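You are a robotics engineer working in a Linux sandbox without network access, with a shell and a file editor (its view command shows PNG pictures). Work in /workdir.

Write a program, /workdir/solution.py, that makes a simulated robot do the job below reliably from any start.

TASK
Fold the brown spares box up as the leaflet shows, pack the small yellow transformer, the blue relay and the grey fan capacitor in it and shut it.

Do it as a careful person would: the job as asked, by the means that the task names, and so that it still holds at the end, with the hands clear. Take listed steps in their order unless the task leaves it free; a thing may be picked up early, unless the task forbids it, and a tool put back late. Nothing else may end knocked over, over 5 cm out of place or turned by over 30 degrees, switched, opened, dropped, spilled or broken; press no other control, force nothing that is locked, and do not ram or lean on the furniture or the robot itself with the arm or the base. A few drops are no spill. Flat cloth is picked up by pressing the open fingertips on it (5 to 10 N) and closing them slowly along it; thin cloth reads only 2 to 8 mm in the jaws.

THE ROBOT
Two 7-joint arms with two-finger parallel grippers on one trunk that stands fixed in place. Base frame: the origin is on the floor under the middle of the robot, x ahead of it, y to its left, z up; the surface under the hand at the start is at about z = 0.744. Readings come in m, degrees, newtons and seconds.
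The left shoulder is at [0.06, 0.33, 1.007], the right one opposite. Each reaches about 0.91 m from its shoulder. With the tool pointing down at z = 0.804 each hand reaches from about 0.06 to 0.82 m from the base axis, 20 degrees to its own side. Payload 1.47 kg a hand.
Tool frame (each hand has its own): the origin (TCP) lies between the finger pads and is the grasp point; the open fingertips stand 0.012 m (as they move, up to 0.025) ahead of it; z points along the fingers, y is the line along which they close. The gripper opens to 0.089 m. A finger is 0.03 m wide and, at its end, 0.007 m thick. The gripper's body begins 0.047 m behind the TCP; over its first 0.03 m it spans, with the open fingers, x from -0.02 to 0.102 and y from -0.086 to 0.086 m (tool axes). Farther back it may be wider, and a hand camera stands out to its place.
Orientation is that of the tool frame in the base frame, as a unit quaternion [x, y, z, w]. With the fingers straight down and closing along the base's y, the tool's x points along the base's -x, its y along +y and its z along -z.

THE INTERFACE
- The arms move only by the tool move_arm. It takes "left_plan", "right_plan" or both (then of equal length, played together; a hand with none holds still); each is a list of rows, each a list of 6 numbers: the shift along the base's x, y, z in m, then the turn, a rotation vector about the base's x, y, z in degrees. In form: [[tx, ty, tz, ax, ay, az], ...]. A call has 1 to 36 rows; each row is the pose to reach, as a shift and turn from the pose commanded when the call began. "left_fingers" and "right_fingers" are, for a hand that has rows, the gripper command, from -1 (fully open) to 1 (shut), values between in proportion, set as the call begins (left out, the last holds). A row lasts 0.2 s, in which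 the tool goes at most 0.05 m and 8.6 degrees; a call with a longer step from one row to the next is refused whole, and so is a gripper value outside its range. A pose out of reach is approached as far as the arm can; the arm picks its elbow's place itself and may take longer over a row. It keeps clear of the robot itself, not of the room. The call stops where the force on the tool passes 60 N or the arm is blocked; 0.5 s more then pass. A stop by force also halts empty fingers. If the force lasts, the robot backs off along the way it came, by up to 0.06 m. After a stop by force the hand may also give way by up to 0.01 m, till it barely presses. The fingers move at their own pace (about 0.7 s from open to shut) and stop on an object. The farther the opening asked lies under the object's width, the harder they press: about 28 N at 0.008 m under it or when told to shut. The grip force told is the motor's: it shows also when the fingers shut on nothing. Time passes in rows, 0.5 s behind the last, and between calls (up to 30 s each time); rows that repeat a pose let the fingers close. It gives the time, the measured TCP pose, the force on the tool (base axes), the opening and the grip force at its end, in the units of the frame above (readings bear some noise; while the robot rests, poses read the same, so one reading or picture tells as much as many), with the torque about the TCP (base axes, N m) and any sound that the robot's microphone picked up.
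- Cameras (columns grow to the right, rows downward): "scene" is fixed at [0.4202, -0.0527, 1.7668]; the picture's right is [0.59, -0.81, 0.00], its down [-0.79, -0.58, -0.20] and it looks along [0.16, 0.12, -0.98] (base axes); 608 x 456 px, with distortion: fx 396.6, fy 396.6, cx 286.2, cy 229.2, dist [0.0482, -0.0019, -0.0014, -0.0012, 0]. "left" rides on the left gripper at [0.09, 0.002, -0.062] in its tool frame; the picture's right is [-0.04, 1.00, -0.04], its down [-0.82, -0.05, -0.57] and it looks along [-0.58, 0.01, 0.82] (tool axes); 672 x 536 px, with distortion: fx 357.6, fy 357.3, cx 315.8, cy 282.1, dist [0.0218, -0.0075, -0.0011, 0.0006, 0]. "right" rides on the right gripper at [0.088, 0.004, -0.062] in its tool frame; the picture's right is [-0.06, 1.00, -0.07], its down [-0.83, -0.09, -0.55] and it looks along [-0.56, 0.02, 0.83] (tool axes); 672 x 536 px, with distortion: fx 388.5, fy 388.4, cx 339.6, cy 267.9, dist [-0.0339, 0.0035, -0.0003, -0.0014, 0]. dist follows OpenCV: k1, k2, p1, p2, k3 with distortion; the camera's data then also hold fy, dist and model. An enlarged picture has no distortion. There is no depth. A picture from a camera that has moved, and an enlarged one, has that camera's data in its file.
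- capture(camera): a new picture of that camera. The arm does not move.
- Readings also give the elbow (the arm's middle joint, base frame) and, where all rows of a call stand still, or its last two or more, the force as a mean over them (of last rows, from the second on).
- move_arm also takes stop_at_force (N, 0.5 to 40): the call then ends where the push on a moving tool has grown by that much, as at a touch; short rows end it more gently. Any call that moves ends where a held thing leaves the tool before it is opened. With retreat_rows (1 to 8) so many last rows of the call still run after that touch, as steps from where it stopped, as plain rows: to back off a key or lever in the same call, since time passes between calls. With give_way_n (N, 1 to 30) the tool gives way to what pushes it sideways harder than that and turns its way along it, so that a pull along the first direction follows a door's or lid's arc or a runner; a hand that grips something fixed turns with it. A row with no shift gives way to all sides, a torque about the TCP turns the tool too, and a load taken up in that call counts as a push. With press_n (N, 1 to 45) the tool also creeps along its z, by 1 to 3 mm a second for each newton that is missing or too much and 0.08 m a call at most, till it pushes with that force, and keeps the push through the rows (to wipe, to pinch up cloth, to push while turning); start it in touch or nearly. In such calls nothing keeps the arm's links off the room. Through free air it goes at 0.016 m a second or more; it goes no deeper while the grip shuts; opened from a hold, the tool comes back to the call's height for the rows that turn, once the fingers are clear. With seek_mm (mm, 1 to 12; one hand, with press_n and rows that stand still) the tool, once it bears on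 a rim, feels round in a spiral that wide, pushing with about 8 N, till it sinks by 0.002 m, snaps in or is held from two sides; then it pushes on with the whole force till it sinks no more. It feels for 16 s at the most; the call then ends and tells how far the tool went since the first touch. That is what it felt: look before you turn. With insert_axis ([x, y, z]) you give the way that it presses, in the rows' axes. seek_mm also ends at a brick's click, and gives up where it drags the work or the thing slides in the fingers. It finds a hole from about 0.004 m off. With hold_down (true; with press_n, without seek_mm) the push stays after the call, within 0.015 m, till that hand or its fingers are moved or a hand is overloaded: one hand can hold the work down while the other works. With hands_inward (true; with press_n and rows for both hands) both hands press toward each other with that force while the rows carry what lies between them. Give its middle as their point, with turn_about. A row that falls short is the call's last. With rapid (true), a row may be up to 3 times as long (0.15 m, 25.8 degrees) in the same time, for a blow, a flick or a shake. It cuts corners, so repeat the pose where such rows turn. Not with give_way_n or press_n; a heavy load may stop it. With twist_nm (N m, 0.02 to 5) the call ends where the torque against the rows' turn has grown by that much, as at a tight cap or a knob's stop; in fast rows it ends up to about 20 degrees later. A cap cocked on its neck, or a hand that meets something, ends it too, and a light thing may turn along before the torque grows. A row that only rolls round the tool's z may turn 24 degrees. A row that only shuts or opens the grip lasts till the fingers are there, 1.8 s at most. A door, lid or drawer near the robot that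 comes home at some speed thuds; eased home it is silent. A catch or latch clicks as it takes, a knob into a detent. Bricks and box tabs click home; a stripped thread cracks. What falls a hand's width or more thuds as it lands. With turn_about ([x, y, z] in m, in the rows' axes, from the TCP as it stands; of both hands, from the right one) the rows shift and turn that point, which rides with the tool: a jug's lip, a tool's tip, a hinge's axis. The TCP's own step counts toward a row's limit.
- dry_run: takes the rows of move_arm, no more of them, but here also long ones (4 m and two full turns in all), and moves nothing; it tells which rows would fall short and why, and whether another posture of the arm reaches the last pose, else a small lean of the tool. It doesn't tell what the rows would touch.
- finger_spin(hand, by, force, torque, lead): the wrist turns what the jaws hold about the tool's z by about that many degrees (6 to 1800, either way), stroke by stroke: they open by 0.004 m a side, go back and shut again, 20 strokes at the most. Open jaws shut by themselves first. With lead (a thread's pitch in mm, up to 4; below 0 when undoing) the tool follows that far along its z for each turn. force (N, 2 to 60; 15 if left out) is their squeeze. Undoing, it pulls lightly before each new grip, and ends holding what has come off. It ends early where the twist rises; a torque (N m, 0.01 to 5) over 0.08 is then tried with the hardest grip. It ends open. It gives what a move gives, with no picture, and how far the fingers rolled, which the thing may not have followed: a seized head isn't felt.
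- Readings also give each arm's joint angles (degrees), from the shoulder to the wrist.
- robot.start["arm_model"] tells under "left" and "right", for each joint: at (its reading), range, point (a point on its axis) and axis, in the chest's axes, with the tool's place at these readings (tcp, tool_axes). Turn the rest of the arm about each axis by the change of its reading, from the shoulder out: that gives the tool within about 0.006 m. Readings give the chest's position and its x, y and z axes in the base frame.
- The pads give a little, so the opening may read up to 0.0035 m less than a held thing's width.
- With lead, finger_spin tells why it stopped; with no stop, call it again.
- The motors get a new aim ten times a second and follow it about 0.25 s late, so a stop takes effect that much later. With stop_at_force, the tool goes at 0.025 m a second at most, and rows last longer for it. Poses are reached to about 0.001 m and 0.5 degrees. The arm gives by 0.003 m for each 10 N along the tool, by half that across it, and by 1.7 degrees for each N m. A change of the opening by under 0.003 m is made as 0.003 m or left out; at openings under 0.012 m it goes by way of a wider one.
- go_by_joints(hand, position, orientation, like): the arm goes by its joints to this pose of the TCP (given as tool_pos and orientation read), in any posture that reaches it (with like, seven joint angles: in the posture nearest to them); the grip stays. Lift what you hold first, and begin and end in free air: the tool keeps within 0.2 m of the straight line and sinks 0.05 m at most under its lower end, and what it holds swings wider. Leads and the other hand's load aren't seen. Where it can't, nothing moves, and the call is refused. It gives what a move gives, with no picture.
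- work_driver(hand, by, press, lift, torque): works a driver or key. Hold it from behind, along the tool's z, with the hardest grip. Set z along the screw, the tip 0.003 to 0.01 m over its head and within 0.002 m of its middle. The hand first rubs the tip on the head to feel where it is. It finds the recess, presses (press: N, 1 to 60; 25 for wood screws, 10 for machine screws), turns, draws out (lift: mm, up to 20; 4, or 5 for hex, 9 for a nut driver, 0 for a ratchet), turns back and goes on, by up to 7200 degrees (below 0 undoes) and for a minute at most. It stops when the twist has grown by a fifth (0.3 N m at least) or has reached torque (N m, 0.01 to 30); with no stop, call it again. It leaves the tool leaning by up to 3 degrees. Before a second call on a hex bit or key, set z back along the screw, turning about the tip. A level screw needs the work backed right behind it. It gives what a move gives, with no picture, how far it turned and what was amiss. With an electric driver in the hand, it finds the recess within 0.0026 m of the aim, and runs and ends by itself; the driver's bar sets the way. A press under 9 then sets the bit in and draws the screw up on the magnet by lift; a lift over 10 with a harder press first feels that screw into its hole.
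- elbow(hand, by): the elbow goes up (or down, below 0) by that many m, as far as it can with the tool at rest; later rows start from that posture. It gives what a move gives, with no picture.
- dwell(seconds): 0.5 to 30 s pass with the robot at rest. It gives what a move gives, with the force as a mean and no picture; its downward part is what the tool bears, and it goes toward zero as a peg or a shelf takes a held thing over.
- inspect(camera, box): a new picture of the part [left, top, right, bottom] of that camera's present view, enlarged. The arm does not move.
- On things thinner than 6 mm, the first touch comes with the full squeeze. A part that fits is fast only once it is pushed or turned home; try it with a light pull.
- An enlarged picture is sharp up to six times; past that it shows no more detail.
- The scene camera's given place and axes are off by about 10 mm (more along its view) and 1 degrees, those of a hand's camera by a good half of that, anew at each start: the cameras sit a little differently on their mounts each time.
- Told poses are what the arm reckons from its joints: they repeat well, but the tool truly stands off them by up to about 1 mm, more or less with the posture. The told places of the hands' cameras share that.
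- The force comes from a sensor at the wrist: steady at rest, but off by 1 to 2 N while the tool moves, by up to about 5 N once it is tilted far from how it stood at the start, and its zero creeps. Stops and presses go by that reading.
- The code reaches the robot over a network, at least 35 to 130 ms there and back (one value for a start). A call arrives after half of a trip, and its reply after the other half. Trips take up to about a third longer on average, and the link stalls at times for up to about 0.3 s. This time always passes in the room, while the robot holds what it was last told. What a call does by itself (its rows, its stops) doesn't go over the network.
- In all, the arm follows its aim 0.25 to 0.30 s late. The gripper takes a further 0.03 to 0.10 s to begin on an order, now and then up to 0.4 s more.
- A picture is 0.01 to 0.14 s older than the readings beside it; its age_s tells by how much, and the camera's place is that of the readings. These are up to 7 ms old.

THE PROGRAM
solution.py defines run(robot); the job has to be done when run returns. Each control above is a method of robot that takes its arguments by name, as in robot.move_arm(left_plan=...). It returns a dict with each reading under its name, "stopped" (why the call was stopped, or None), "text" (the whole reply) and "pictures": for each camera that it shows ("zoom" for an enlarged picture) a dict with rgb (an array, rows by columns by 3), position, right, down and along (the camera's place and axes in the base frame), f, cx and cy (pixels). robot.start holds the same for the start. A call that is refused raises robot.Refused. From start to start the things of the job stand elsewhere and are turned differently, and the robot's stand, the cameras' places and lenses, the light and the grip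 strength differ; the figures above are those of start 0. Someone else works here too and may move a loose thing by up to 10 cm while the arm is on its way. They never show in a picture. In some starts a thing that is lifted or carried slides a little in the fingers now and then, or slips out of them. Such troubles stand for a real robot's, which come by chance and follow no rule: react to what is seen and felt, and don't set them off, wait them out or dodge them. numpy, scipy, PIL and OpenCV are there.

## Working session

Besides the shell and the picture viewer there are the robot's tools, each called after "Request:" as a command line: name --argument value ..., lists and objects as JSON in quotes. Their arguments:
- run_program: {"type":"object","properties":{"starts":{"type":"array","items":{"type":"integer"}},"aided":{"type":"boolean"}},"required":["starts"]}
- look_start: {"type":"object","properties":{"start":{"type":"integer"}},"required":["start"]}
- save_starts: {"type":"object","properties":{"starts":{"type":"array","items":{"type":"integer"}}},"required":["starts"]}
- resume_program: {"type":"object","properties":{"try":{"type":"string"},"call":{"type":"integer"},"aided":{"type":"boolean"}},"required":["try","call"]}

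Start 0 reads:
time_s: 0.0
left_tool_pos: [0.4198, 0.1953, 1.0257]
left_orientation: [-0.001, 1.0, 0.0, 0.0]
left_wrist_force: [0.0, 0.0, 0.0]
left_wrist_torque: [0.0, 0.0, 0.0]
left_gripper_width: 0.0888
left_finger_force: 0.0
left_joint angles: [72.0, -26.2, -42.9, 125.0, -18.1, 75.5, -143.1]
left_elbow: [0.0649, 0.4308, 1.287]
right_tool_pos: [0.434, -0.1609, 1.0193]
right_orientation: [-0.001, 1.0, 0.0, 0.0]
right_wrist_force: [0.0, 0.0, 0.0]
right_wrist_torque: [0.0, 0.0, 0.0]
right_gripper_width: 0.0888
right_finger_force: 0.0
right_joint angles: [66.4, -16.8, -37.4, 121.8, -10.7, 71.9, -146.5]
right_elbow: [0.0711, -0.3841, 1.3]
chest position: [0.0, -0.0, 1.0071]
chest axes: [[1.0, 0.0004, 0.0], [-0.0004, 1.0, 0.0], [0.0, 0.0, 1.0]]
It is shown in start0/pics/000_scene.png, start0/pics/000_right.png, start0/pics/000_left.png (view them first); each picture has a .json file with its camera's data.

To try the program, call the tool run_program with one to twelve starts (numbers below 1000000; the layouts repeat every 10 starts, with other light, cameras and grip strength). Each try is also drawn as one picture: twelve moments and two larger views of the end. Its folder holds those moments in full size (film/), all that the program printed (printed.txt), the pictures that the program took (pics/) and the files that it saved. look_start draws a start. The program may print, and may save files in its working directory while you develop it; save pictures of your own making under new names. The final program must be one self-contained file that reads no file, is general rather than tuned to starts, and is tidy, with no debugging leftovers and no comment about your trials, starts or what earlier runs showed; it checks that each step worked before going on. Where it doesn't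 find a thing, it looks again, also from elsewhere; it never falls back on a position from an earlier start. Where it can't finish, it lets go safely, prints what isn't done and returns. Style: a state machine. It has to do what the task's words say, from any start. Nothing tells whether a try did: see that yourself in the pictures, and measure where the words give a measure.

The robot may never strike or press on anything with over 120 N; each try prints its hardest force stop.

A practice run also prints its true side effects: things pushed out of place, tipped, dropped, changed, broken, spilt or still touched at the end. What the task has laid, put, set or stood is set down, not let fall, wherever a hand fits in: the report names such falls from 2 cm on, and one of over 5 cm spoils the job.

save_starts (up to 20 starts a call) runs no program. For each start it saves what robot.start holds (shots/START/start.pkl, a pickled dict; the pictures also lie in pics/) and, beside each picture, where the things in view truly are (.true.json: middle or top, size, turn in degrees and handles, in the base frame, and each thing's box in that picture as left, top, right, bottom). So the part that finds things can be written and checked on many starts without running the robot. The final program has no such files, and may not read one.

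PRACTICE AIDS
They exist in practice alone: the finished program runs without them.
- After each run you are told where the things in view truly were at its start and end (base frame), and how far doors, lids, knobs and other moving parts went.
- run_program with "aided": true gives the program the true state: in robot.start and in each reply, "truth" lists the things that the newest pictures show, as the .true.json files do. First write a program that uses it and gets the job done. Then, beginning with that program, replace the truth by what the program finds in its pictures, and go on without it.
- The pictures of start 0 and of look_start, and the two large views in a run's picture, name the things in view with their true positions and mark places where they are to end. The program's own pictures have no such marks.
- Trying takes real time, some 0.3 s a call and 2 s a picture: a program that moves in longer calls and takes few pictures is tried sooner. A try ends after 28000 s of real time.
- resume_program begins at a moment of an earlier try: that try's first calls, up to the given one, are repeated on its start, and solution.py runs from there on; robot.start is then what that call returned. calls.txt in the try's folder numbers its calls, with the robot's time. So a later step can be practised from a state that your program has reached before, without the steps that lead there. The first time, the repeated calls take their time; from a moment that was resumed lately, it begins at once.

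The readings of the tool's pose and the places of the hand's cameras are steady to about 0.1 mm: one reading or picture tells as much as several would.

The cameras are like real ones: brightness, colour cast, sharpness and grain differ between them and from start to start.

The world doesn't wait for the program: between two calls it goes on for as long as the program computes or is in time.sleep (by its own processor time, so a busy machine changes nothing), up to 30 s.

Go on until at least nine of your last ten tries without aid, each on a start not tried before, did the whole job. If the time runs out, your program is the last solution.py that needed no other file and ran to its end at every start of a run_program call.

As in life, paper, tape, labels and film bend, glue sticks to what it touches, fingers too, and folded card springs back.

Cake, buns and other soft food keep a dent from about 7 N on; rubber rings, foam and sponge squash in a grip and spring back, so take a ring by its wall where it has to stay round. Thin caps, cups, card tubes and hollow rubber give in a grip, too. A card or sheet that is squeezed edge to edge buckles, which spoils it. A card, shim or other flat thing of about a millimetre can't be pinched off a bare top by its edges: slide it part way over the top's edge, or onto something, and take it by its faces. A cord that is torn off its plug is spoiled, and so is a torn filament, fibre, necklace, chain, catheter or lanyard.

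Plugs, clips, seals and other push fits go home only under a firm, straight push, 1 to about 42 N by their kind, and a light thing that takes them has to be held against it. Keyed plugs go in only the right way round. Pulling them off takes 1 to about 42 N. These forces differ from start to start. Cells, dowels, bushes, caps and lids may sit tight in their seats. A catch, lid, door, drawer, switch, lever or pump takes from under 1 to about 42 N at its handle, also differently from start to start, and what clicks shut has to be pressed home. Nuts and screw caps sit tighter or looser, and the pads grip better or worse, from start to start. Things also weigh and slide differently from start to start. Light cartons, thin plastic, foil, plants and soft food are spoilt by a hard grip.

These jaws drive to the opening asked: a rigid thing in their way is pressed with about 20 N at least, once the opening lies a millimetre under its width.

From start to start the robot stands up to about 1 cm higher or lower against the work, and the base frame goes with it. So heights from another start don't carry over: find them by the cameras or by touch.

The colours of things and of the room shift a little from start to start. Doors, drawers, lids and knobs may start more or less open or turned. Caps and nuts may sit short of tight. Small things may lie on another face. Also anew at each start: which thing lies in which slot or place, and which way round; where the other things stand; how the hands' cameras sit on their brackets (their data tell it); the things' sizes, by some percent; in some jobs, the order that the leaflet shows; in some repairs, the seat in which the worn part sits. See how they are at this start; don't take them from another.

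```bash
cd /workdir; ls -laR . | head -50; cat start0/pics/*.json; nproc; free -g; python3 -c "import cv2, numpy, scipy; print(cv2.__version__, numpy.__version__, scipy.__version__)"
```

```text
.:
total 16
drwxr-xr-x  4 agent agent 4096 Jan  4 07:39 .
drwxr-xr-x 22 root  root  4096 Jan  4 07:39 ..
drwxr-xr-x  2 agent agent 4096 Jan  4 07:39 pics
drwxr-xr-x  3 agent agent 4096 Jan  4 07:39 start0

./pics:
total 8
drwxr-xr-x 2 agent agent 4096 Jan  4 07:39 .
drwxr-xr-x 4 agent agent 4096 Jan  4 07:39 ..

./start0:
total 12
drwxr-xr-x 3 agent agent 4096 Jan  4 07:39 .
drwxr-xr-x 4 agent agent 4096 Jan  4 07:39 ..
drwxr-xr-x 2 agent agent 4096 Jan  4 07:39 pics

./start0/pics:
total 1480
drwxr-xr-x 2 agent agent   4096 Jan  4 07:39 .
drwxr-xr-x 3 agent agent   4096 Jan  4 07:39 ..
-rw-r--r-- 1 agent agent    276 Jan  1  1970 000_left.json
-rw-r--r-- 1 agent agent 565166 Jan  1  1970 000_left.png
-rw-r--r-- 1 agent agent    279 Jan  1  1970 000_right.json
-rw-r--r-- 1 agent agent 445858 Jan  1  1970 000_right.png
-rw-r--r-- 1 agent agent    279 Jan  1  1970 000_scene.json
-rw-r--r-- 1 agent agent 483257 Jan  1  1970 000_scene.png
{"position": [0.3303, 0.1961, 1.0882], "right": [0.0394, 0.9985, 0.036], "down": [0.8168, -0.0529, 0.5746], "along": [0.5756, 0.0068, -0.8177], "f": 357.6, "cx": 315.8, "cy": 282.1, "fy": 357.3, "dist": [0.0218, -0.0075, -0.0011, 0.0006, 0], "model": "radial", "age_s": 0.027}{"position": [0.3448, -0.1578, 1.0807], "right": [0.0613, 0.9959, 0.0667], "down": [0.8283, -0.0879, 0.5533], "along": [0.5569, 0.0213, -0.8303], "f": 388.5, "cx": 339.6, "cy": 267.9, "fy": 388.4, "dist": [-0.0339, 0.0035, -0.0003, -0.0014, 0], "model": "radial", "age_s": 0.026}{"position": [0.4202, -0.0527, 1.7668], "right": [0.5916, -0.8063, 0.0], "down": [-0.7897, -0.5794, -0.2018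], "along": [0.1627, 0.1194, -0.9794], "f": 396.6, "cx": 286.2, "cy": 229.2, "fy": 396.6, "dist": [0.0482, -0.0019, -0.0014, -0.0012, 0], "model": "radial", "age_s": 0.038}2
               total        used        free      shared  buff/cache   available
Mem:               3           0           3           0           0           3
Swap:              0           0           0
4.12.0 2.3.5 1.16.1
```

View /workdir/start0/pics/000_scene.png

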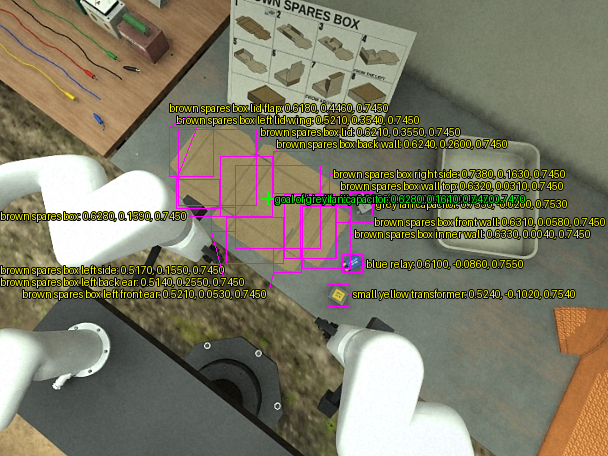

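View /workdir/start0/pics/000_right.png

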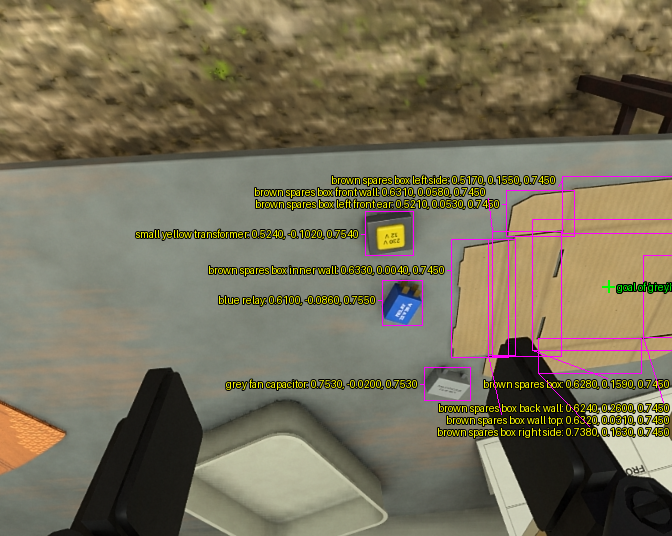

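View /workdir/start0/pics/000_left.png

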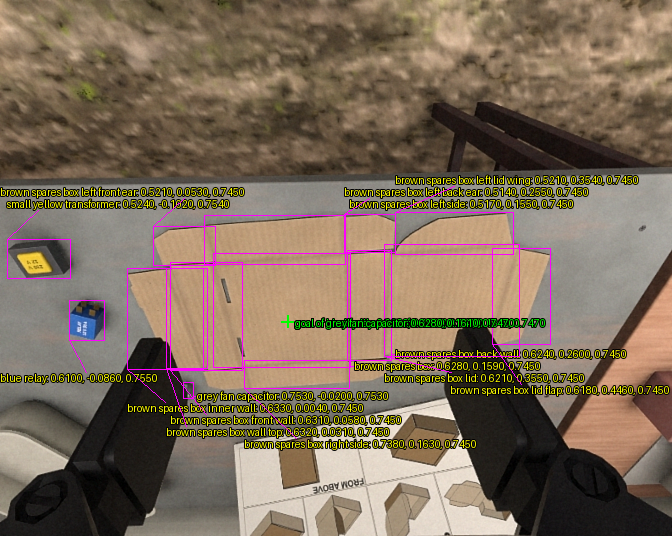

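Request:
save_starts --starts '[0,1,2,3,4,5,6,7,8,9,10,11,12,13,14,15,16,17,18,19]'

```text
shots/0: start.pkl, pics/000_scene.true.json, pics/000_right.true.json, pics/000_left.true.json
shots/1: start.pkl, pics/000_scene.true.json, pics/000_right.true.json, pics/000_left.true.json
shots/2: start.pkl, pics/000_scene.true.json, pics/000_right.true.json, pics/000_left.true.json
shots/3: start.pkl, pics/000_scene.true.json, pics/000_right.true.json, pics/000_left.true.json
shots/4: start.pkl, pics/000_scene.true.json, pics/000_right.true.json, pics/000_left.true.json
shots/5: start.pkl, pics/000_scene.true.json, pics/000_right.true.json, pics/000_left.true.json
shots/6: start.pkl, pics/000_scene.true.json, pics/000_right.true.json, pics/000_left.true.json
shots/7: start.pkl, pics/000_scene.true.json, pics/000_right.true.json, pics/000_left.true.json
shots/8: start.pkl, pics/000_scene.true.json, pics/000_right.true.json, pics/000_left.true.json
shots/9: start.pkl, pics/000_scene.true.json, pics/000_right.true.json, pics/000_left.true.json
shots/10: start.pkl, pics/000_scene.true.json, pics/000_right.true.json, pics/000_left.true.json
shots/11: start.pkl, pics/000_scene.true.json, pics/000_right.true.json, pics/000_left.true.json
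shots/12: start.pkl, pics/000_scene.true.json, pics/000_right.true.json, pics/000_left.true.json
shots/13: start.pkl, pics/000_scene.true.json, pics/000_right.true.json, pics/000_left.true.json
shots/14: start.pkl, pics/000_scene.true.json, pics/000_right.true.json, pics/000_left.true.json
shots/15: start.pkl, pics/000_scene.true.json, pics/000_right.true.json, pics/000_left.true.json
shots/16: start.pkl, pics/000_scene.true.json, pics/000_right.true.json, pics/000_left.true.json
shots/17: start.pkl, pics/000_scene.true.json, pics/000_right.true.json, pics/000_left.true.json
shots/18: start.pkl, pics/000_scene.true.json, pics/000_right.true.json, pics/000_left.true.json
shots/19: start.pkl, pics/000_scene.true.json, pics/000_right.true.json, pics/000_left.true.json
```

```bash
cd /workdir; cat > solution.py <<'EOF'
import numpy as np
def run(robot):
    s = robot.start
    for k,v in s.items():
        if k!='pictures': print(k, v)
    r = robot.inspect(camera='scene', box=[220,0,430,150])
    print(r['text'])
    r = robot.inspect(camera='scene', box=[225,0,325,75])
    r = robot.inspect(camera='scene', box=[310,15,420,95])
    r = robot.inspect(camera='scene', box=[225,50,325,125])
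    r = robot.inspect(camera='scene', box=[305,60,415,140])
    r = robot.inspect(camera='scene', box=[150,110,400,310])
EOF
```

```text
(no output)
```

Request:
run_program --starts '[0]' --aided true

```text
start 0: the program ran to its end; ended at 1 s after 6 calls; force stops 0; side effects: none; picture: runs/002_start0/film.png
truly, at the start (base frame, m): brown spares box middle [0.628, 0.159, 0.745], turned 2.0 degrees; small yellow transformer middle [0.524, -0.102, 0.754], turned -86.0 degrees; brown spares box inside top [0.628, 0.161, 0.747], turned 2.0 degrees; blue relay middle [0.61, -0.086, 0.755], turned 155.0 degrees; grey fan capacitor middle [0.753, -0.02, 0.753], turned 65.0 degrees; brown spares box left side middle [0.517, 0.155, 0.745], turned to 0.0 degrees (shut 90.0, open 0.0); brown spares box left back ear middle [0.514, 0.255, 0.745], turned to 0.0 degrees (shut 90.0, open 0.0); brown spares box left front ear middle [0.521, 0.053, 0.745], turned to -0.0 degrees (shut 90.0, open 0.0); brown spares box left lid wing middle [0.521, 0.354, 0.745], turned to 0.0 degrees (shut 90.0, open 0.0); brown spares box back wall middle [0.624, 0.26, 0.745], turned to -0.0 degrees (shut 90.0, open 0.0); brown spares box inner wall middle [0.633, 0.004, 0.745], turned to 0.0 degrees (shut 90.0, open 0.0); brown spares box front wall middle [0.631, 0.058, 0.745], turned to -0.0 degrees (shut 90.0, open 0.0); brown spares box lid middle [0.621, 0.355, 0.745], turned to 0.0 degrees (shut 90.0, open 0.0); brown spares box wall top middle [0.632, 0.031, 0.745], turned to -0.0 degrees (shut 90.0, open 0.0); brown spares box lid flap middle [0.618, 0.446, 0.745], turned to 0.0 degrees (shut 90.0, open 0.0); brown spares box right side middle [0.738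, 0.163, 0.745], turned to 0.0 degrees (shut 90.0, open 0.0)
truly, at the end (base frame, m): brown spares box middle [0.628, 0.159, 0.745], turned 2.0 degrees; small yellow transformer middle [0.524, -0.102, 0.754], turned -86.0 degrees; brown spares box inside top [0.628, 0.161, 0.747], turned 2.0 degrees; blue relay middle [0.61, -0.086, 0.755], turned 155.0 degrees; grey fan capacitor middle [0.753, -0.02, 0.753], turned 65.0 degrees; brown spares box left side middle [0.517, 0.155, 0.745], turned to 0.0 degrees (shut 90.0, open 0.0); brown spares box left back ear middle [0.514, 0.255, 0.745], turned to 0.0 degrees (shut 90.0, open 0.0); brown spares box left front ear middle [0.521, 0.053, 0.745], turned to -0.0 degrees (shut 90.0, open 0.0); brown spares box left lid wing middle [0.521, 0.354, 0.745], turned to 0.0 degrees (shut 90.0, open 0.0); brown spares box back wall middle [0.624, 0.26, 0.745], turned to -0.0 degrees (shut 90.0, open 0.0); brown spares box inner wall middle [0.633, 0.004, 0.745], turned to 0.0 degrees (shut 90.0, open 0.0); brown spares box front wall middle [0.631, 0.058, 0.745], turned to -0.0 degrees (shut 90.0, open 0.0); brown spares box lid middle [0.621, 0.355, 0.745], turned to 0.0 degrees (shut 90.0, open 0.0); brown spares box wall top middle [0.632, 0.031, 0.745], turned to -0.0 degrees (shut 90.0, open 0.0); brown spares box lid flap middle [0.618, 0.446, 0.745], turned to 0.0 degrees (shut 90.0, open 0.0); brown spares box right side middle [0.738, 0.163, 0.745], turned to 0.0 degrees (shut 90.0, open 0.0)
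truly, parts that move: brown spares box left side turns from 90 (shut) to 0 (open) degrees: 0 at the start, 0 to 0 on the way, 0 at the end; brown spares box left back ear turns from 90 (shut) to 0 (open) degrees: 0 at the start, 0 to 0 on the way, 0 at the end; brown spares box left front ear turns from 90 (shut) to 0 (open) degrees: -0 at the start, -0 to -0 on the way, -0 at the end; brown spares box left lid wing turns from 90 (shut) to 0 (open) degrees: 0 at the start, 0 to 0 on the way, 0 at the end; brown spares box back wall turns from 90 (shut) to 0 (open) degrees: -0 at the start, -0 to -0 on the way, -0 at the end; brown spares box inner wall turns from 90 (shut) to 0 (open) degrees: 0 at the start, 0 to 0 on the way, 0 at the end; brown spares box front wall turns from 90 (shut) to 0 (open) degrees: -0 at the start, -0 to -0 on the way, -0 at the end; brown spares box lid turns from 90 (shut) to 0 (open) degrees: 0 at the start, 0 to 0 on the way, 0 at the end
wn spares box front wall', 'centre': [0.631, 0.058, 0.745], 'moves': 'turns', 'axis': [-1.0, -0.04, 0.0], 'pivot': [0.631, 0.082, 0.745], 'now': -0.0, 'shut_open': [90.0, 0.0]}, {'name': 'brown spares box lid', 'centre': [0.621, 0.355, 0.745], 'moves': 'turns', 'axis': [1.0, 0.04, 0.0], 'pivot': [0.623, 0.283, 0.745], 'now': 0.0, 'shut_open': [90.0, 0.0]}, {'name': 'brown spares box wall top', 'centre': [0.632, 0.031, 0.745], 'moves': 'turns', 'axis': [-1.0, -0.04, 0.0], 'pivot': [0.632, 0.034, 0.745], 'now': -0.0, 'shut_open': [90.0, 0.0]}, {'name': 'brown spares box lid flap', 'centre': [0.618, 0.446, 0.745], 'handles': [[0.617, 0.458, 0.745]], 'moves': 'turns', 'axis': [1.0, 0.04, 0.0], 'pivot': [0.618, 0.426, 0.745], 'now': 0.0, 'shut_open': [90.0, 0.0]}, {'name': 'brown spares box right side', 'centre':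 [0.738, 0.163, 0.745], 'moves': 'turns', 'axis': [0.04, -1.0, 0.0], 'pivot': [0.714, 0.162, 0.745], 'now': 0.0, 'shut_open': [90.0, 0.0]}]
arm_model {'left': {'at': [72.0, -26.19, -42.89, 125.03, -18.06, 75.5, -143.08], 'range': [[-175.0, 175.0], [-116.0, 118.0], [-175.0, 175.0], [-3.0, 181.0], [-175.0, 175.0], [-95.0, 178.0], [-175.0, 175.0]], 'point': [[0.06, 0.33, 0.0], [0.06, 0.33, 0.0], [0.02, 0.453, 0.2629], [0.0647, 0.4312, 0.2799], [0.3592, 0.2405, 0.2655], [0.3592, 0.2405, 0.2655], [0.42, 0.1949, 0.1685]], 'axis': [[0.0, 0.0, -1.0], [0.951, 0.309, 0.0], [0.1364, -0.4197, -0.8973], [0.508, 0.8073, -0.3004], [-0.7747, 0.5807, 0.2503], [0.5997, 0.8002, -0.0002], [0.0001, 0.0002, 1.0]], 'slides': [False, False, False, False, False, False, False], 'tcp': [0.42, 0.1949, 0.0187], 'tool_axes': [[-1.0, -0.0013, 0.0001], [-0.0013, 1.0, -0.0002], [-0.0001, -0.0002, -1.0]]}, 'right': {'at': [66.37, -16.82, -37.4, 121.83, -10.66, 71.93, -146.53], 'range': [[-175.0, 175.0], [-116.0, 118.0], [-175.0, 175.0], [-3.0, 181.0], [-175.0, 175.0], [-95.0, 178.0], [-175.0, 175.0]], 'point': [[0.06, -0.33, 0.0], [0.06, -0.33, 0.0], [0.026, -0.4077, 0.2805], [0.0712, -0.3839, 0.2925], [0.3704, -0.2031, 0.259], [0.3704, -0.2031, 0.259], [0.4338, -0.1611, 0.162]], 'axis': [[0.0, 0.0, 1.0], [-0.9161, 0.4009, 0.0], [-0.116, -0.2651, 0.9572], [-0.4947, 0.8511, 0.1758], [0.793, 0.5248, -0.3095], [-0.5519, 0.8339, -0.0001], [0.0007, 0.0003, -1.0]], 'slides': [False, False, False, False, False, False, False], 'tcp': [0.4339, -0.1611, 0.0122], 'tool_axes': [[-1.0, -0.0006, -0.0007], [-0.0006, 1.0, 0.0003], [0.0007, 0.0003, -1.0]]}}
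2.91 times; it has an f, cx and cy of its own
```

```bash
cd /workdir; ls runs/* runs/*/pics; cat runs/002_start0/printed.txt | cut -c1-6000; cat runs/002_start0/calls.txt; cat shots/0/pics/000_scene.true.json
```

```text
runs/002_start0:
calls.txt
film
film.png
pics
printed.txt
solution.py

runs/002_start0/pics:
000_left.json
000_left.png
000_right.json
000_right.png
000_scene.json
000_scene.png
001_zoom.json
001_zoom.png
002_zoom.json
002_zoom.png
003_zoom.json
003_zoom.png
004_zoom.json
004_zoom.png
005_zoom.json
005_zoom.png
006_zoom.json
006_zoom.png
stopped None
text time_s: 0.0
left_tool_pos: [0.4198, 0.1953, 1.0257]
left_orientation: [-0.001, 1.0, 0.0, 0.0]
left_wrist_force: [0.0, 0.0, 0.0]
left_wrist_torque: [0.0, 0.0, 0.0]
left_gripper_width: 0.0888
left_finger_force: 0.0
left_joint angles: [72.0, -26.2, -42.9, 125.0, -18.1, 75.5, -143.1]
left_elbow: [0.0649, 0.4308, 1.287]
right_tool_pos: [0.434, -0.1609, 1.0193]
right_orientation: [-0.001, 1.0, 0.0, 0.0]
right_wrist_force: [0.0, 0.0, 0.0]
right_wrist_torque: [0.0, 0.0, 0.0]
right_gripper_width: 0.0888
right_finger_force: 0.0
right_joint angles: [66.4, -16.8, -37.4, 121.8, -10.7, 71.9, -146.5]
right_elbow: [0.0711, -0.3841, 1.3]
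chest position: [0.0, -0.0, 1.0071]
chest axes: [[1.0, 0.0004, 0.0], [-0.0004, 1.0, 0.0], [0.0, 0.0, 1.0]]
time_s 0.0
left_tool_pos [0.4198, 0.1953, 1.0257]
left_orientation [-0.001, 1.0, 0.0, 0.0]
left_wrist_force [0.0, 0.0, 0.0]
left_wrist_torque [0.0, 0.0, 0.0]
left_gripper_width 0.0888
left_finger_force 0.0
left_joint angles [72.0, -26.2, -42.9, 125.0, -18.1, 75.5, -143.1]
left_elbow [0.0649, 0.4308, 1.287]
right_tool_pos [0.434, -0.1609, 1.0193]
right_orientation [-0.001, 1.0, 0.0, 0.0]
right_wrist_force [0.0, 0.0, 0.0]
right_wrist_torque [0.0, 0.0, 0.0]
right_gripper_width 0.0888
right_finger_force 0.0
right_joint angles [66.4, -16.8, -37.4, 121.8, -10.7, 71.9, -146.5]
right_elbow [0.0711, -0.3841, 1.3]
chest position [0.0, -0.0, 1.0071]
chest axes [[1.0, 0.0004, 0.0], [-0.0004, 1.0, 0.0], [0.0, 0.0, 1.0]]
truth [{'name': 'brown spares box', 'centre': [0.628, 0.159, 0.745], 'size': [0.173, 0.153, 0.003], 'yaw': 2.0, 'tilt': 0, 'foot_top_z': [0.744, 0.747]}, {'name': 'small yellow transformer', 'centre': [0.524, -0.102, 0.754], 'size': [0.042, 0.036, 0.021], 'yaw': -86.0, 'tilt': 0, 'foot_top_z': [0.744, 0.765]}, {'name': 'brown spares box inside', 'top': [0.628, 0.161, 0.747], 'size': [0.146, 0.116], 'yaw': 2.0}, {'name': 'blue relay', 'centre': [0.61, -0.086, 0.755], 'size': [0.044, 0.028, 0.022], 'yaw': 155.0, 'tilt': 0, 'foot_top_z': [0.744, 0.766]}, {'name': 'grey fan capacitor', 'centre': [0.753, -0.02, 0.753], 'size': [0.049, 0.039, 0.02], 'yaw': 65.0, 'tilt': 0, 'foot_top_z': [0.744, 0.763]}, {'name': 'brown spares box left side', 'centre': [0.517, 0.155, 0.745], 'moves': 'turns', 'axis': [-0.04, 1.0, 0.0], 'pivot': [0.541, 0.156, 0.745], 'now': 0.0, 'shut_open': [90.0, 0.0]}, {'name': 'brown spares box left back ear', 'centre': [0.514, 0.255, 0.745], 'handles':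 [[0.523, 0.276, 0.745]], 'moves': 'turns', 'axis': [1.0, 0.04, 0.0], 'pivot': [0.514, 0.228, 0.745], 'now': 0.0, 'shut_open': [90.0, 0.0]}, {'name': 'brown spares box left front ear', 'centre': [0.521, 0.053, 0.745], 'handles': [[0.532, 0.03, 0.745]], 'moves': 'turns', 'axis': [-1.0, -0.04, 0.0], 'pivot': [0.519, 0.082, 0.745], 'now': -0.0, 'shut_open': [90.0, 0.0]}, {'name': 'brown spares box left lid wing', 'centre': [0.521, 0.354, 0.745], 'handles': [[0.507, 0.365, 0.745]], 'moves': 'turns', 'axis': [-0.04, 1.0, 0.0], 'pivot': [0.539, 0.352, 0.745], 'now': 0.0, 'shut_open': [90.0, 0.0]}, {'name': 'brown spares box back wall', 'centre': [0.624, 0.26, 0.745], 'moves': 'turns', 'axis': [1.0, 0.04, 0.0], 'pivot': [0.625, 0.235, 0.745], 'now': -0.0, 'shut_open': [90.0, 0.0]}, {'name': 'brown spares box inner wall', 'centre': [0.633, 0.004, 0.745], 'handles': [[0.634, -0.012, 0.745]], 'moves': 'turns', 'axis': [-1.0, -0.04, 0.0], 'pivot': [0.632, 0.027, 0.745], 'now': 0.0, 'shut_open': [90.0, 0.0]}, {'name': 'brown spares box front wall', 'centre': [0.631, 0.058, 0.745], 'moves': 'turns', 'axis': [-1.0, -0.04, 0.0], 'pivot': [0.631, 0.082, 0.745], 'now': -0.0, 'shut_open': [90.0, 0.0]}, {'name': 'brown spares box lid', 'centre': [0.621, 0.355, 0.745], 'moves': 'turns', 'axis': [1.0, 0.04, 0.0], 'pivot': [0.623, 0.283, 0.745], 'now': 0.0, 'shut_open': [90.0, 0.0]}, {'name': 'brown spares box wall top', 'centre': [0.632, 0.031, 0.745], 'moves': 'turns', 'axis': [-1.0, -0.04, 0.0], 'pivot': [0.632, 0.034, 0.745], 'now': -0.0, 'shut_open': [90.0, 0.0]}, {'name': 'brown spares box lid flap', 'centre': [0.618, 0.446, 0.745], 'handles': [[0.617, 0.458, 0.745]], 'moves': 'turns', 'axis': [1.0, 0.04, 0.0], 'pivot': [0.618, 0.426, 0.745], 'now': 0.0, 'shut_open': [90.0, 0.0]}, {'name':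 'brown spares box right side', 'centre': [0.738, 0.163, 0.745], 'moves': 'turns', 'axis': [0.04, -1.0, 0.0], 'pivot': [0.714, 0.162, 0.745], 'now': 0.0, 'shut_open': [90.0, 0.0]}]
arm_model {'left': {'at': [72.0, -26.19, -42.89, 125.03, -18.06, 75.5, -143.08], 'range': [[-175.0, 175.0], [-116.0, 118.0], [-175.0, 175.0], [-3.0, 181.0], [-175.0, 175.0], [-95.0, 178.0], [-175.0, 175.0]], 'point': [[0.06, 0.33, 0.0], [0.06, 0.33, 0.0], [0.02, 0.453, 0.2629], [0.0647, 0.4312, 0.2799], [0.3592, 0.2405, 0.2655], [0.3592, 0.2405, 0.2655], [0.42, 0.1949, 0.1685]], 'axis': [[0.0, 0.0, -1.0], [0.951, 0.309, 0.0], [0.1364, -0.4197, -0.8973], [0.508, 0.8073, -0.3004], [-0.7747, 0.5807, 0.2503], [0.5997, 0.8002, -0.0002], [0.0001, 0.0002, 1.0]], 'slides': [False, False, False, False, False, False, False], 'tcp': [0.42, 0.1949, 0.0187], 'tool_axes': [[-1.0, -0.0013, 0.0001], [-0.0013, 1.0, -0.0002], [-0.0001, -0.0002, -1.0]]}, 'right': {'at': [66.37, -16.82, -37.4, 121.83, -10.66, 71.93, -146.53], 'range': [[-175.0, 175.0], [-116.0, 118.0], [-175.0, 175.0], [-3.0, 181.0], [-175.0, 175.0], [-95.0, 178.0], [-175.0, 175.0]], 'point': [[0.06, -0.33, 0.0], [0.06, -0.33, 0.0], [0.026, -0.4077, 0.2805], [0.0712, -0.3839, 0.2925], [0.3704, -0.2031, 0.259], [0.3704, -0.2031, 0.259], [0.4338, -0.1611, 0.162]], 'axis': [[0.0, 0.0, 1.0], [-0.9161, 0.4009, 0.0], [-0.116, -0.2651, 0.9572], [-0.4947, 0.8511, 0.1758], [0.793, 0.5248, -0.3095], [-0.5519, 0.8339, -0.0001], [0.0007, 0.0003, -1.0]], 'slides': [False, False, False, False, False, False, False], 'tcp': [0.4339, -0.1611, 0.0122], 'tool_axes': [[-1.0, -0.0006, -0.0007], [-0.0006, 1.0, 0.0003], [0.0007, 0.0003, -1.0]]}}
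2.91 times; it has an f, cx and cy of its own
1 0.1 s inspect
2 0.2 s inspect
3 0.3 s inspect
4 0.5 s inspect
5 0.6 s inspect
6 0.7 s inspect
{"time_s": 0.0, "things": [{"name": "brown spares box", "centre": [0.628, 0.159, 0.745], "size": [0.173, 0.153, 0.003], "yaw": 2.0, "tilt": 0, "foot_top_z": [0.744, 0.747], "box": [235, 165, 320, 248]}, {"name": "small yellow transformer", "centre": [0.524, -0.102, 0.754], "size": [0.042, 0.036, 0.021], "yaw": -86.0, "tilt": 0, "foot_top_z": [0.744, 0.765], "box": [327, 284, 349, 306]}, {"name": "brown spares box inside", "top": [0.628, 0.161, 0.747], "size": [0.146, 0.116], "yaw": 2.0}, {"name": "blue relay", "centre": [0.61, -0.086, 0.755], "size": [0.044, 0.028, 0.022], "yaw": 155.0, "tilt": 0, "foot_top_z": [0.744, 0.766], "box": [342, 254, 362, 272]}, {"name": "grey fan capacitor", "centre": [0.753, -0.02, 0.753], "size": [0.049, 0.039, 0.02], "yaw": 65.0, "tilt": 0, "foot_top_z": [0.744, 0.763], "box": [350, 192, 372, 215]}, {"name": "brown spares box left side", "centre": [0.517, 0.155, 0.745], "moves": "turns", "axis": [-0.04, 1.0, 0.0], "pivot": [0.541, 0.156, 0.745], "now": 0.0, "shut_open": [90.0, 0.0], "box": [226, 217, 283, 263]}, {"name": "brown spares box left back ear", "centre": [0.514, 0.255, 0.745], "handles": [[0.523, 0.276, 0.745]], "moves": "turns", "axis": [1.0, 0.04, 0.0], "pivot": [0.514, 0.228, 0.745], "now": 0.0, "shut_open": [90.0, 0.0], "box": [211, 207, 235, 231]}, {"name": "brown spares box left front ear", "centre": [0.521, 0.053, 0.745], "handles": [[0.532, 0.03, 0.745]], "moves": "turns", "axis": [-1.0, -0.04, 0.0], "pivot": [0.519, 0.082, 0.745], "now": -0.0, "shut_open": [90.0, 0.0], "box": [273, 248, 301, 272]}, {"name": "brown spares box left lid wing", "centre": [0.521, 0.354, 0.745], "handles":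 [[0.507, 0.365, 0.745]], "moves": "turns", "axis": [-0.04, 1.0, 0.0], "pivot": [0.539, 0.352, 0.745], "now": 0.0, "shut_open": [90.0, 0.0], "box": [176, 179, 219, 208]}, {"name": "brown spares box back wall", "centre": [0.624, 0.26, 0.745], "moves": "turns", "axis": [1.0, 0.04, 0.0], "pivot": [0.625, 0.235, 0.745], "now": -0.0, "shut_open": [90.0, 0.0], "box": [220, 156, 272, 216]}, {"name": "brown spares box inner wall", "centre": [0.633, 0.004, 0.745], "handles": [[0.634, -0.012, 0.745]], "moves": "turns", "axis": [-1.0, -0.04, 0.0], "pivot": [0.632, 0.027, 0.745], "now": 0.0, "shut_open": [90.0, 0.0], "box": [302, 206, 350, 268]}, {"name": "brown spares box front wall", "centre": [0.631, 0.058, 0.745], "moves": "turns", "axis": [-1.0, -0.04, 0.0], "pivot": [0.631, 0.082, 0.745], "now": -0.0, "shut_open": [90.0, 0.0], "box": [284, 194, 335, 258]}, {"name": "brown spares box lid", "centre": [0.621, 0.355, 0.745], "moves": "turns", "axis": [1.0, 0.04, 0.0], "pivot": [0.623, 0.283, 0.745], "now": 0.0, "shut_open": [90.0, 0.0], "box": [178, 129, 256, 205]}, {"name": "brown spares box wall top", "centre": [0.632, 0.031, 0.745], "moves": "turns", "axis": [-1.0, -0.04, 0.0], "pivot": [0.632, 0.034, 0.745], "now": -0.0, "shut_open": [90.0, 0.0], "box": [300, 205, 336, 258]}, {"name": "brown spares box lid flap", "centre": [0.618, 0.446, 0.745], "handles": [[0.617, 0.458, 0.745]], "moves": "turns", "axis": [1.0, 0.04, 0.0], "pivot": [0.618, 0.426, 0.745], "now": 0.0, "shut_open": [90.0, 0.0], "box": [169, 127, 213, 176]}, {"name": "brown spares box right side", "centre": [0.738, 0.163, 0.745], "moves": "turns", "axis": [0.04, -1.0, 0.0], "pivot": [0.714, 0.162, 0.745], "now": 0.0, "shut_open": [90.0, 0.0], "box": [273, 151, 329, 193]}]}
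```

View /workdir/runs/002_start0/film.png

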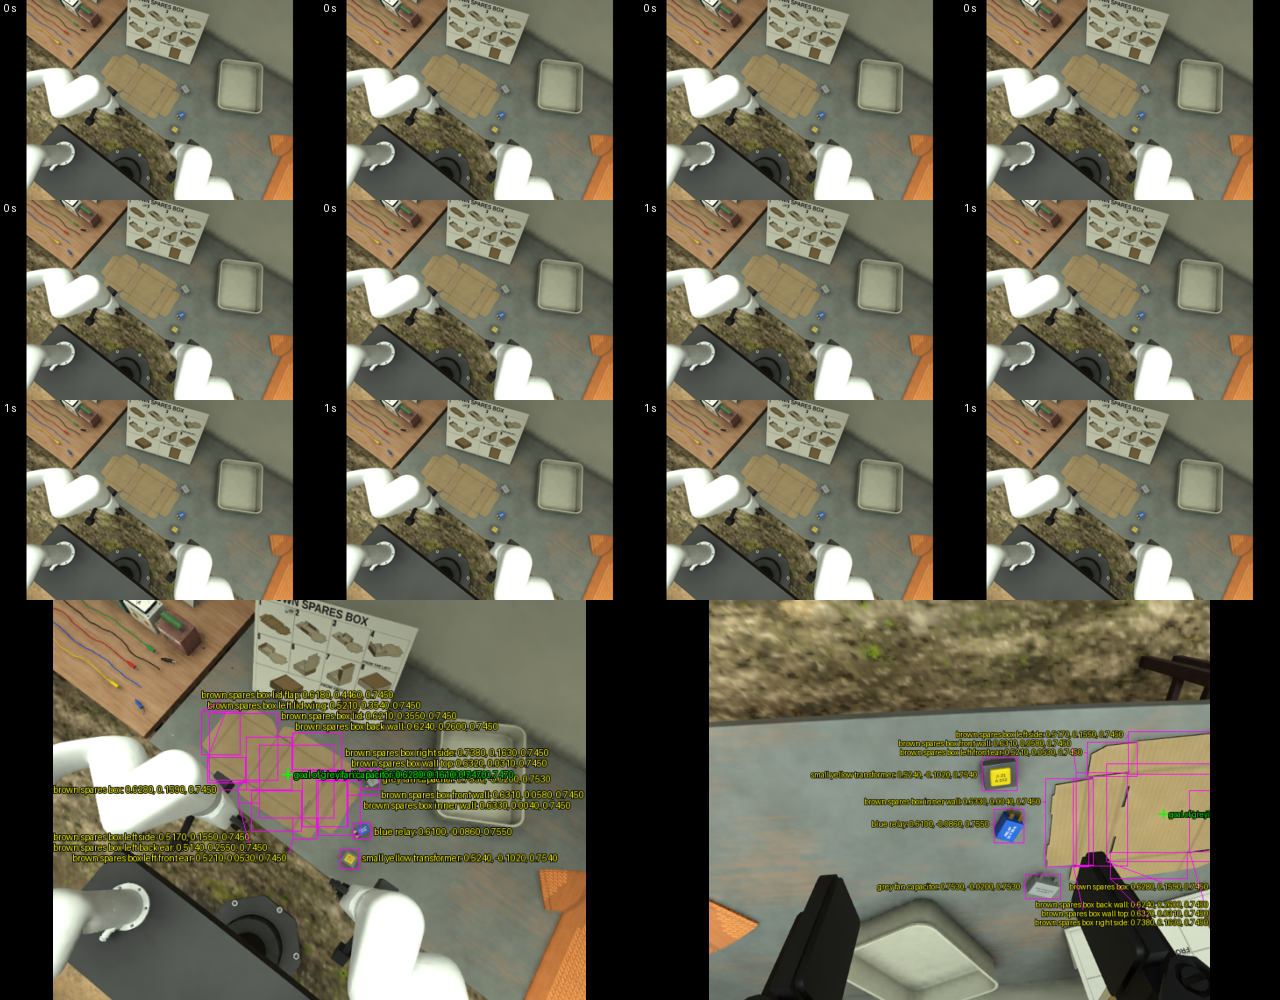

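View /workdir/runs/002_start0/pics/001_zoom.png

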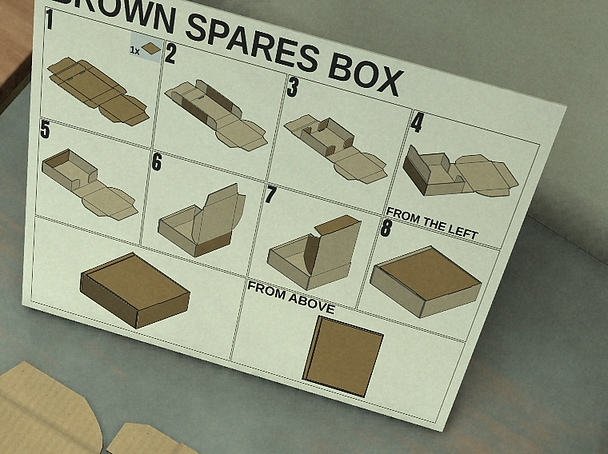

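View /workdir/runs/002_start0/pics/006_zoom.png

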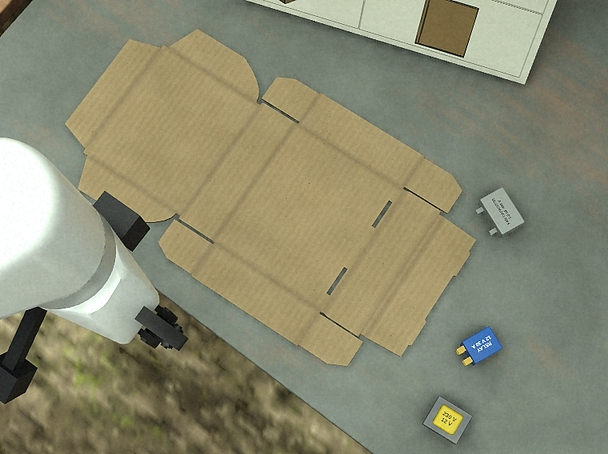

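```bash
cd /workdir; mkdir -p tmp; python3 -c "
from PIL import Image
ims=[Image.open(f'runs/002_start0/pics/00{i}_zoom.png') for i in (2,3,4,5)]
print([i.size for i in ims])
W=max(i.size[0] for i in ims);H=max(i.size[1] for i in ims)
o=Image.new('RGB',(2*W,2*H))
for k,i in enumerate(ims): o.paste(i,((k%2)*W,(k//2)*H))
o.save('tmp/leaf.png')
ims=[Image.open(f'shots/{i}/pics/000_scene.png') for i in range(10)]
W,H=ims[0].size
o=Image.new('RGB',(3*W,2*H))
for k,i in enumerate(ims[:6]): o.paste(i,((k%3)*W,(k//3)*H))
o.save('tmp/sc0.png')
o=Image.new('RGB',(2*W,2*H))
for k,i in enumerate(ims[6:]): o.paste(i,((k%2)*W,(k//2)*H))
o.save('tmp/sc1.png')
"
```

```text
[(608, 454), (608, 454), (608, 454), (608, 454)]
```

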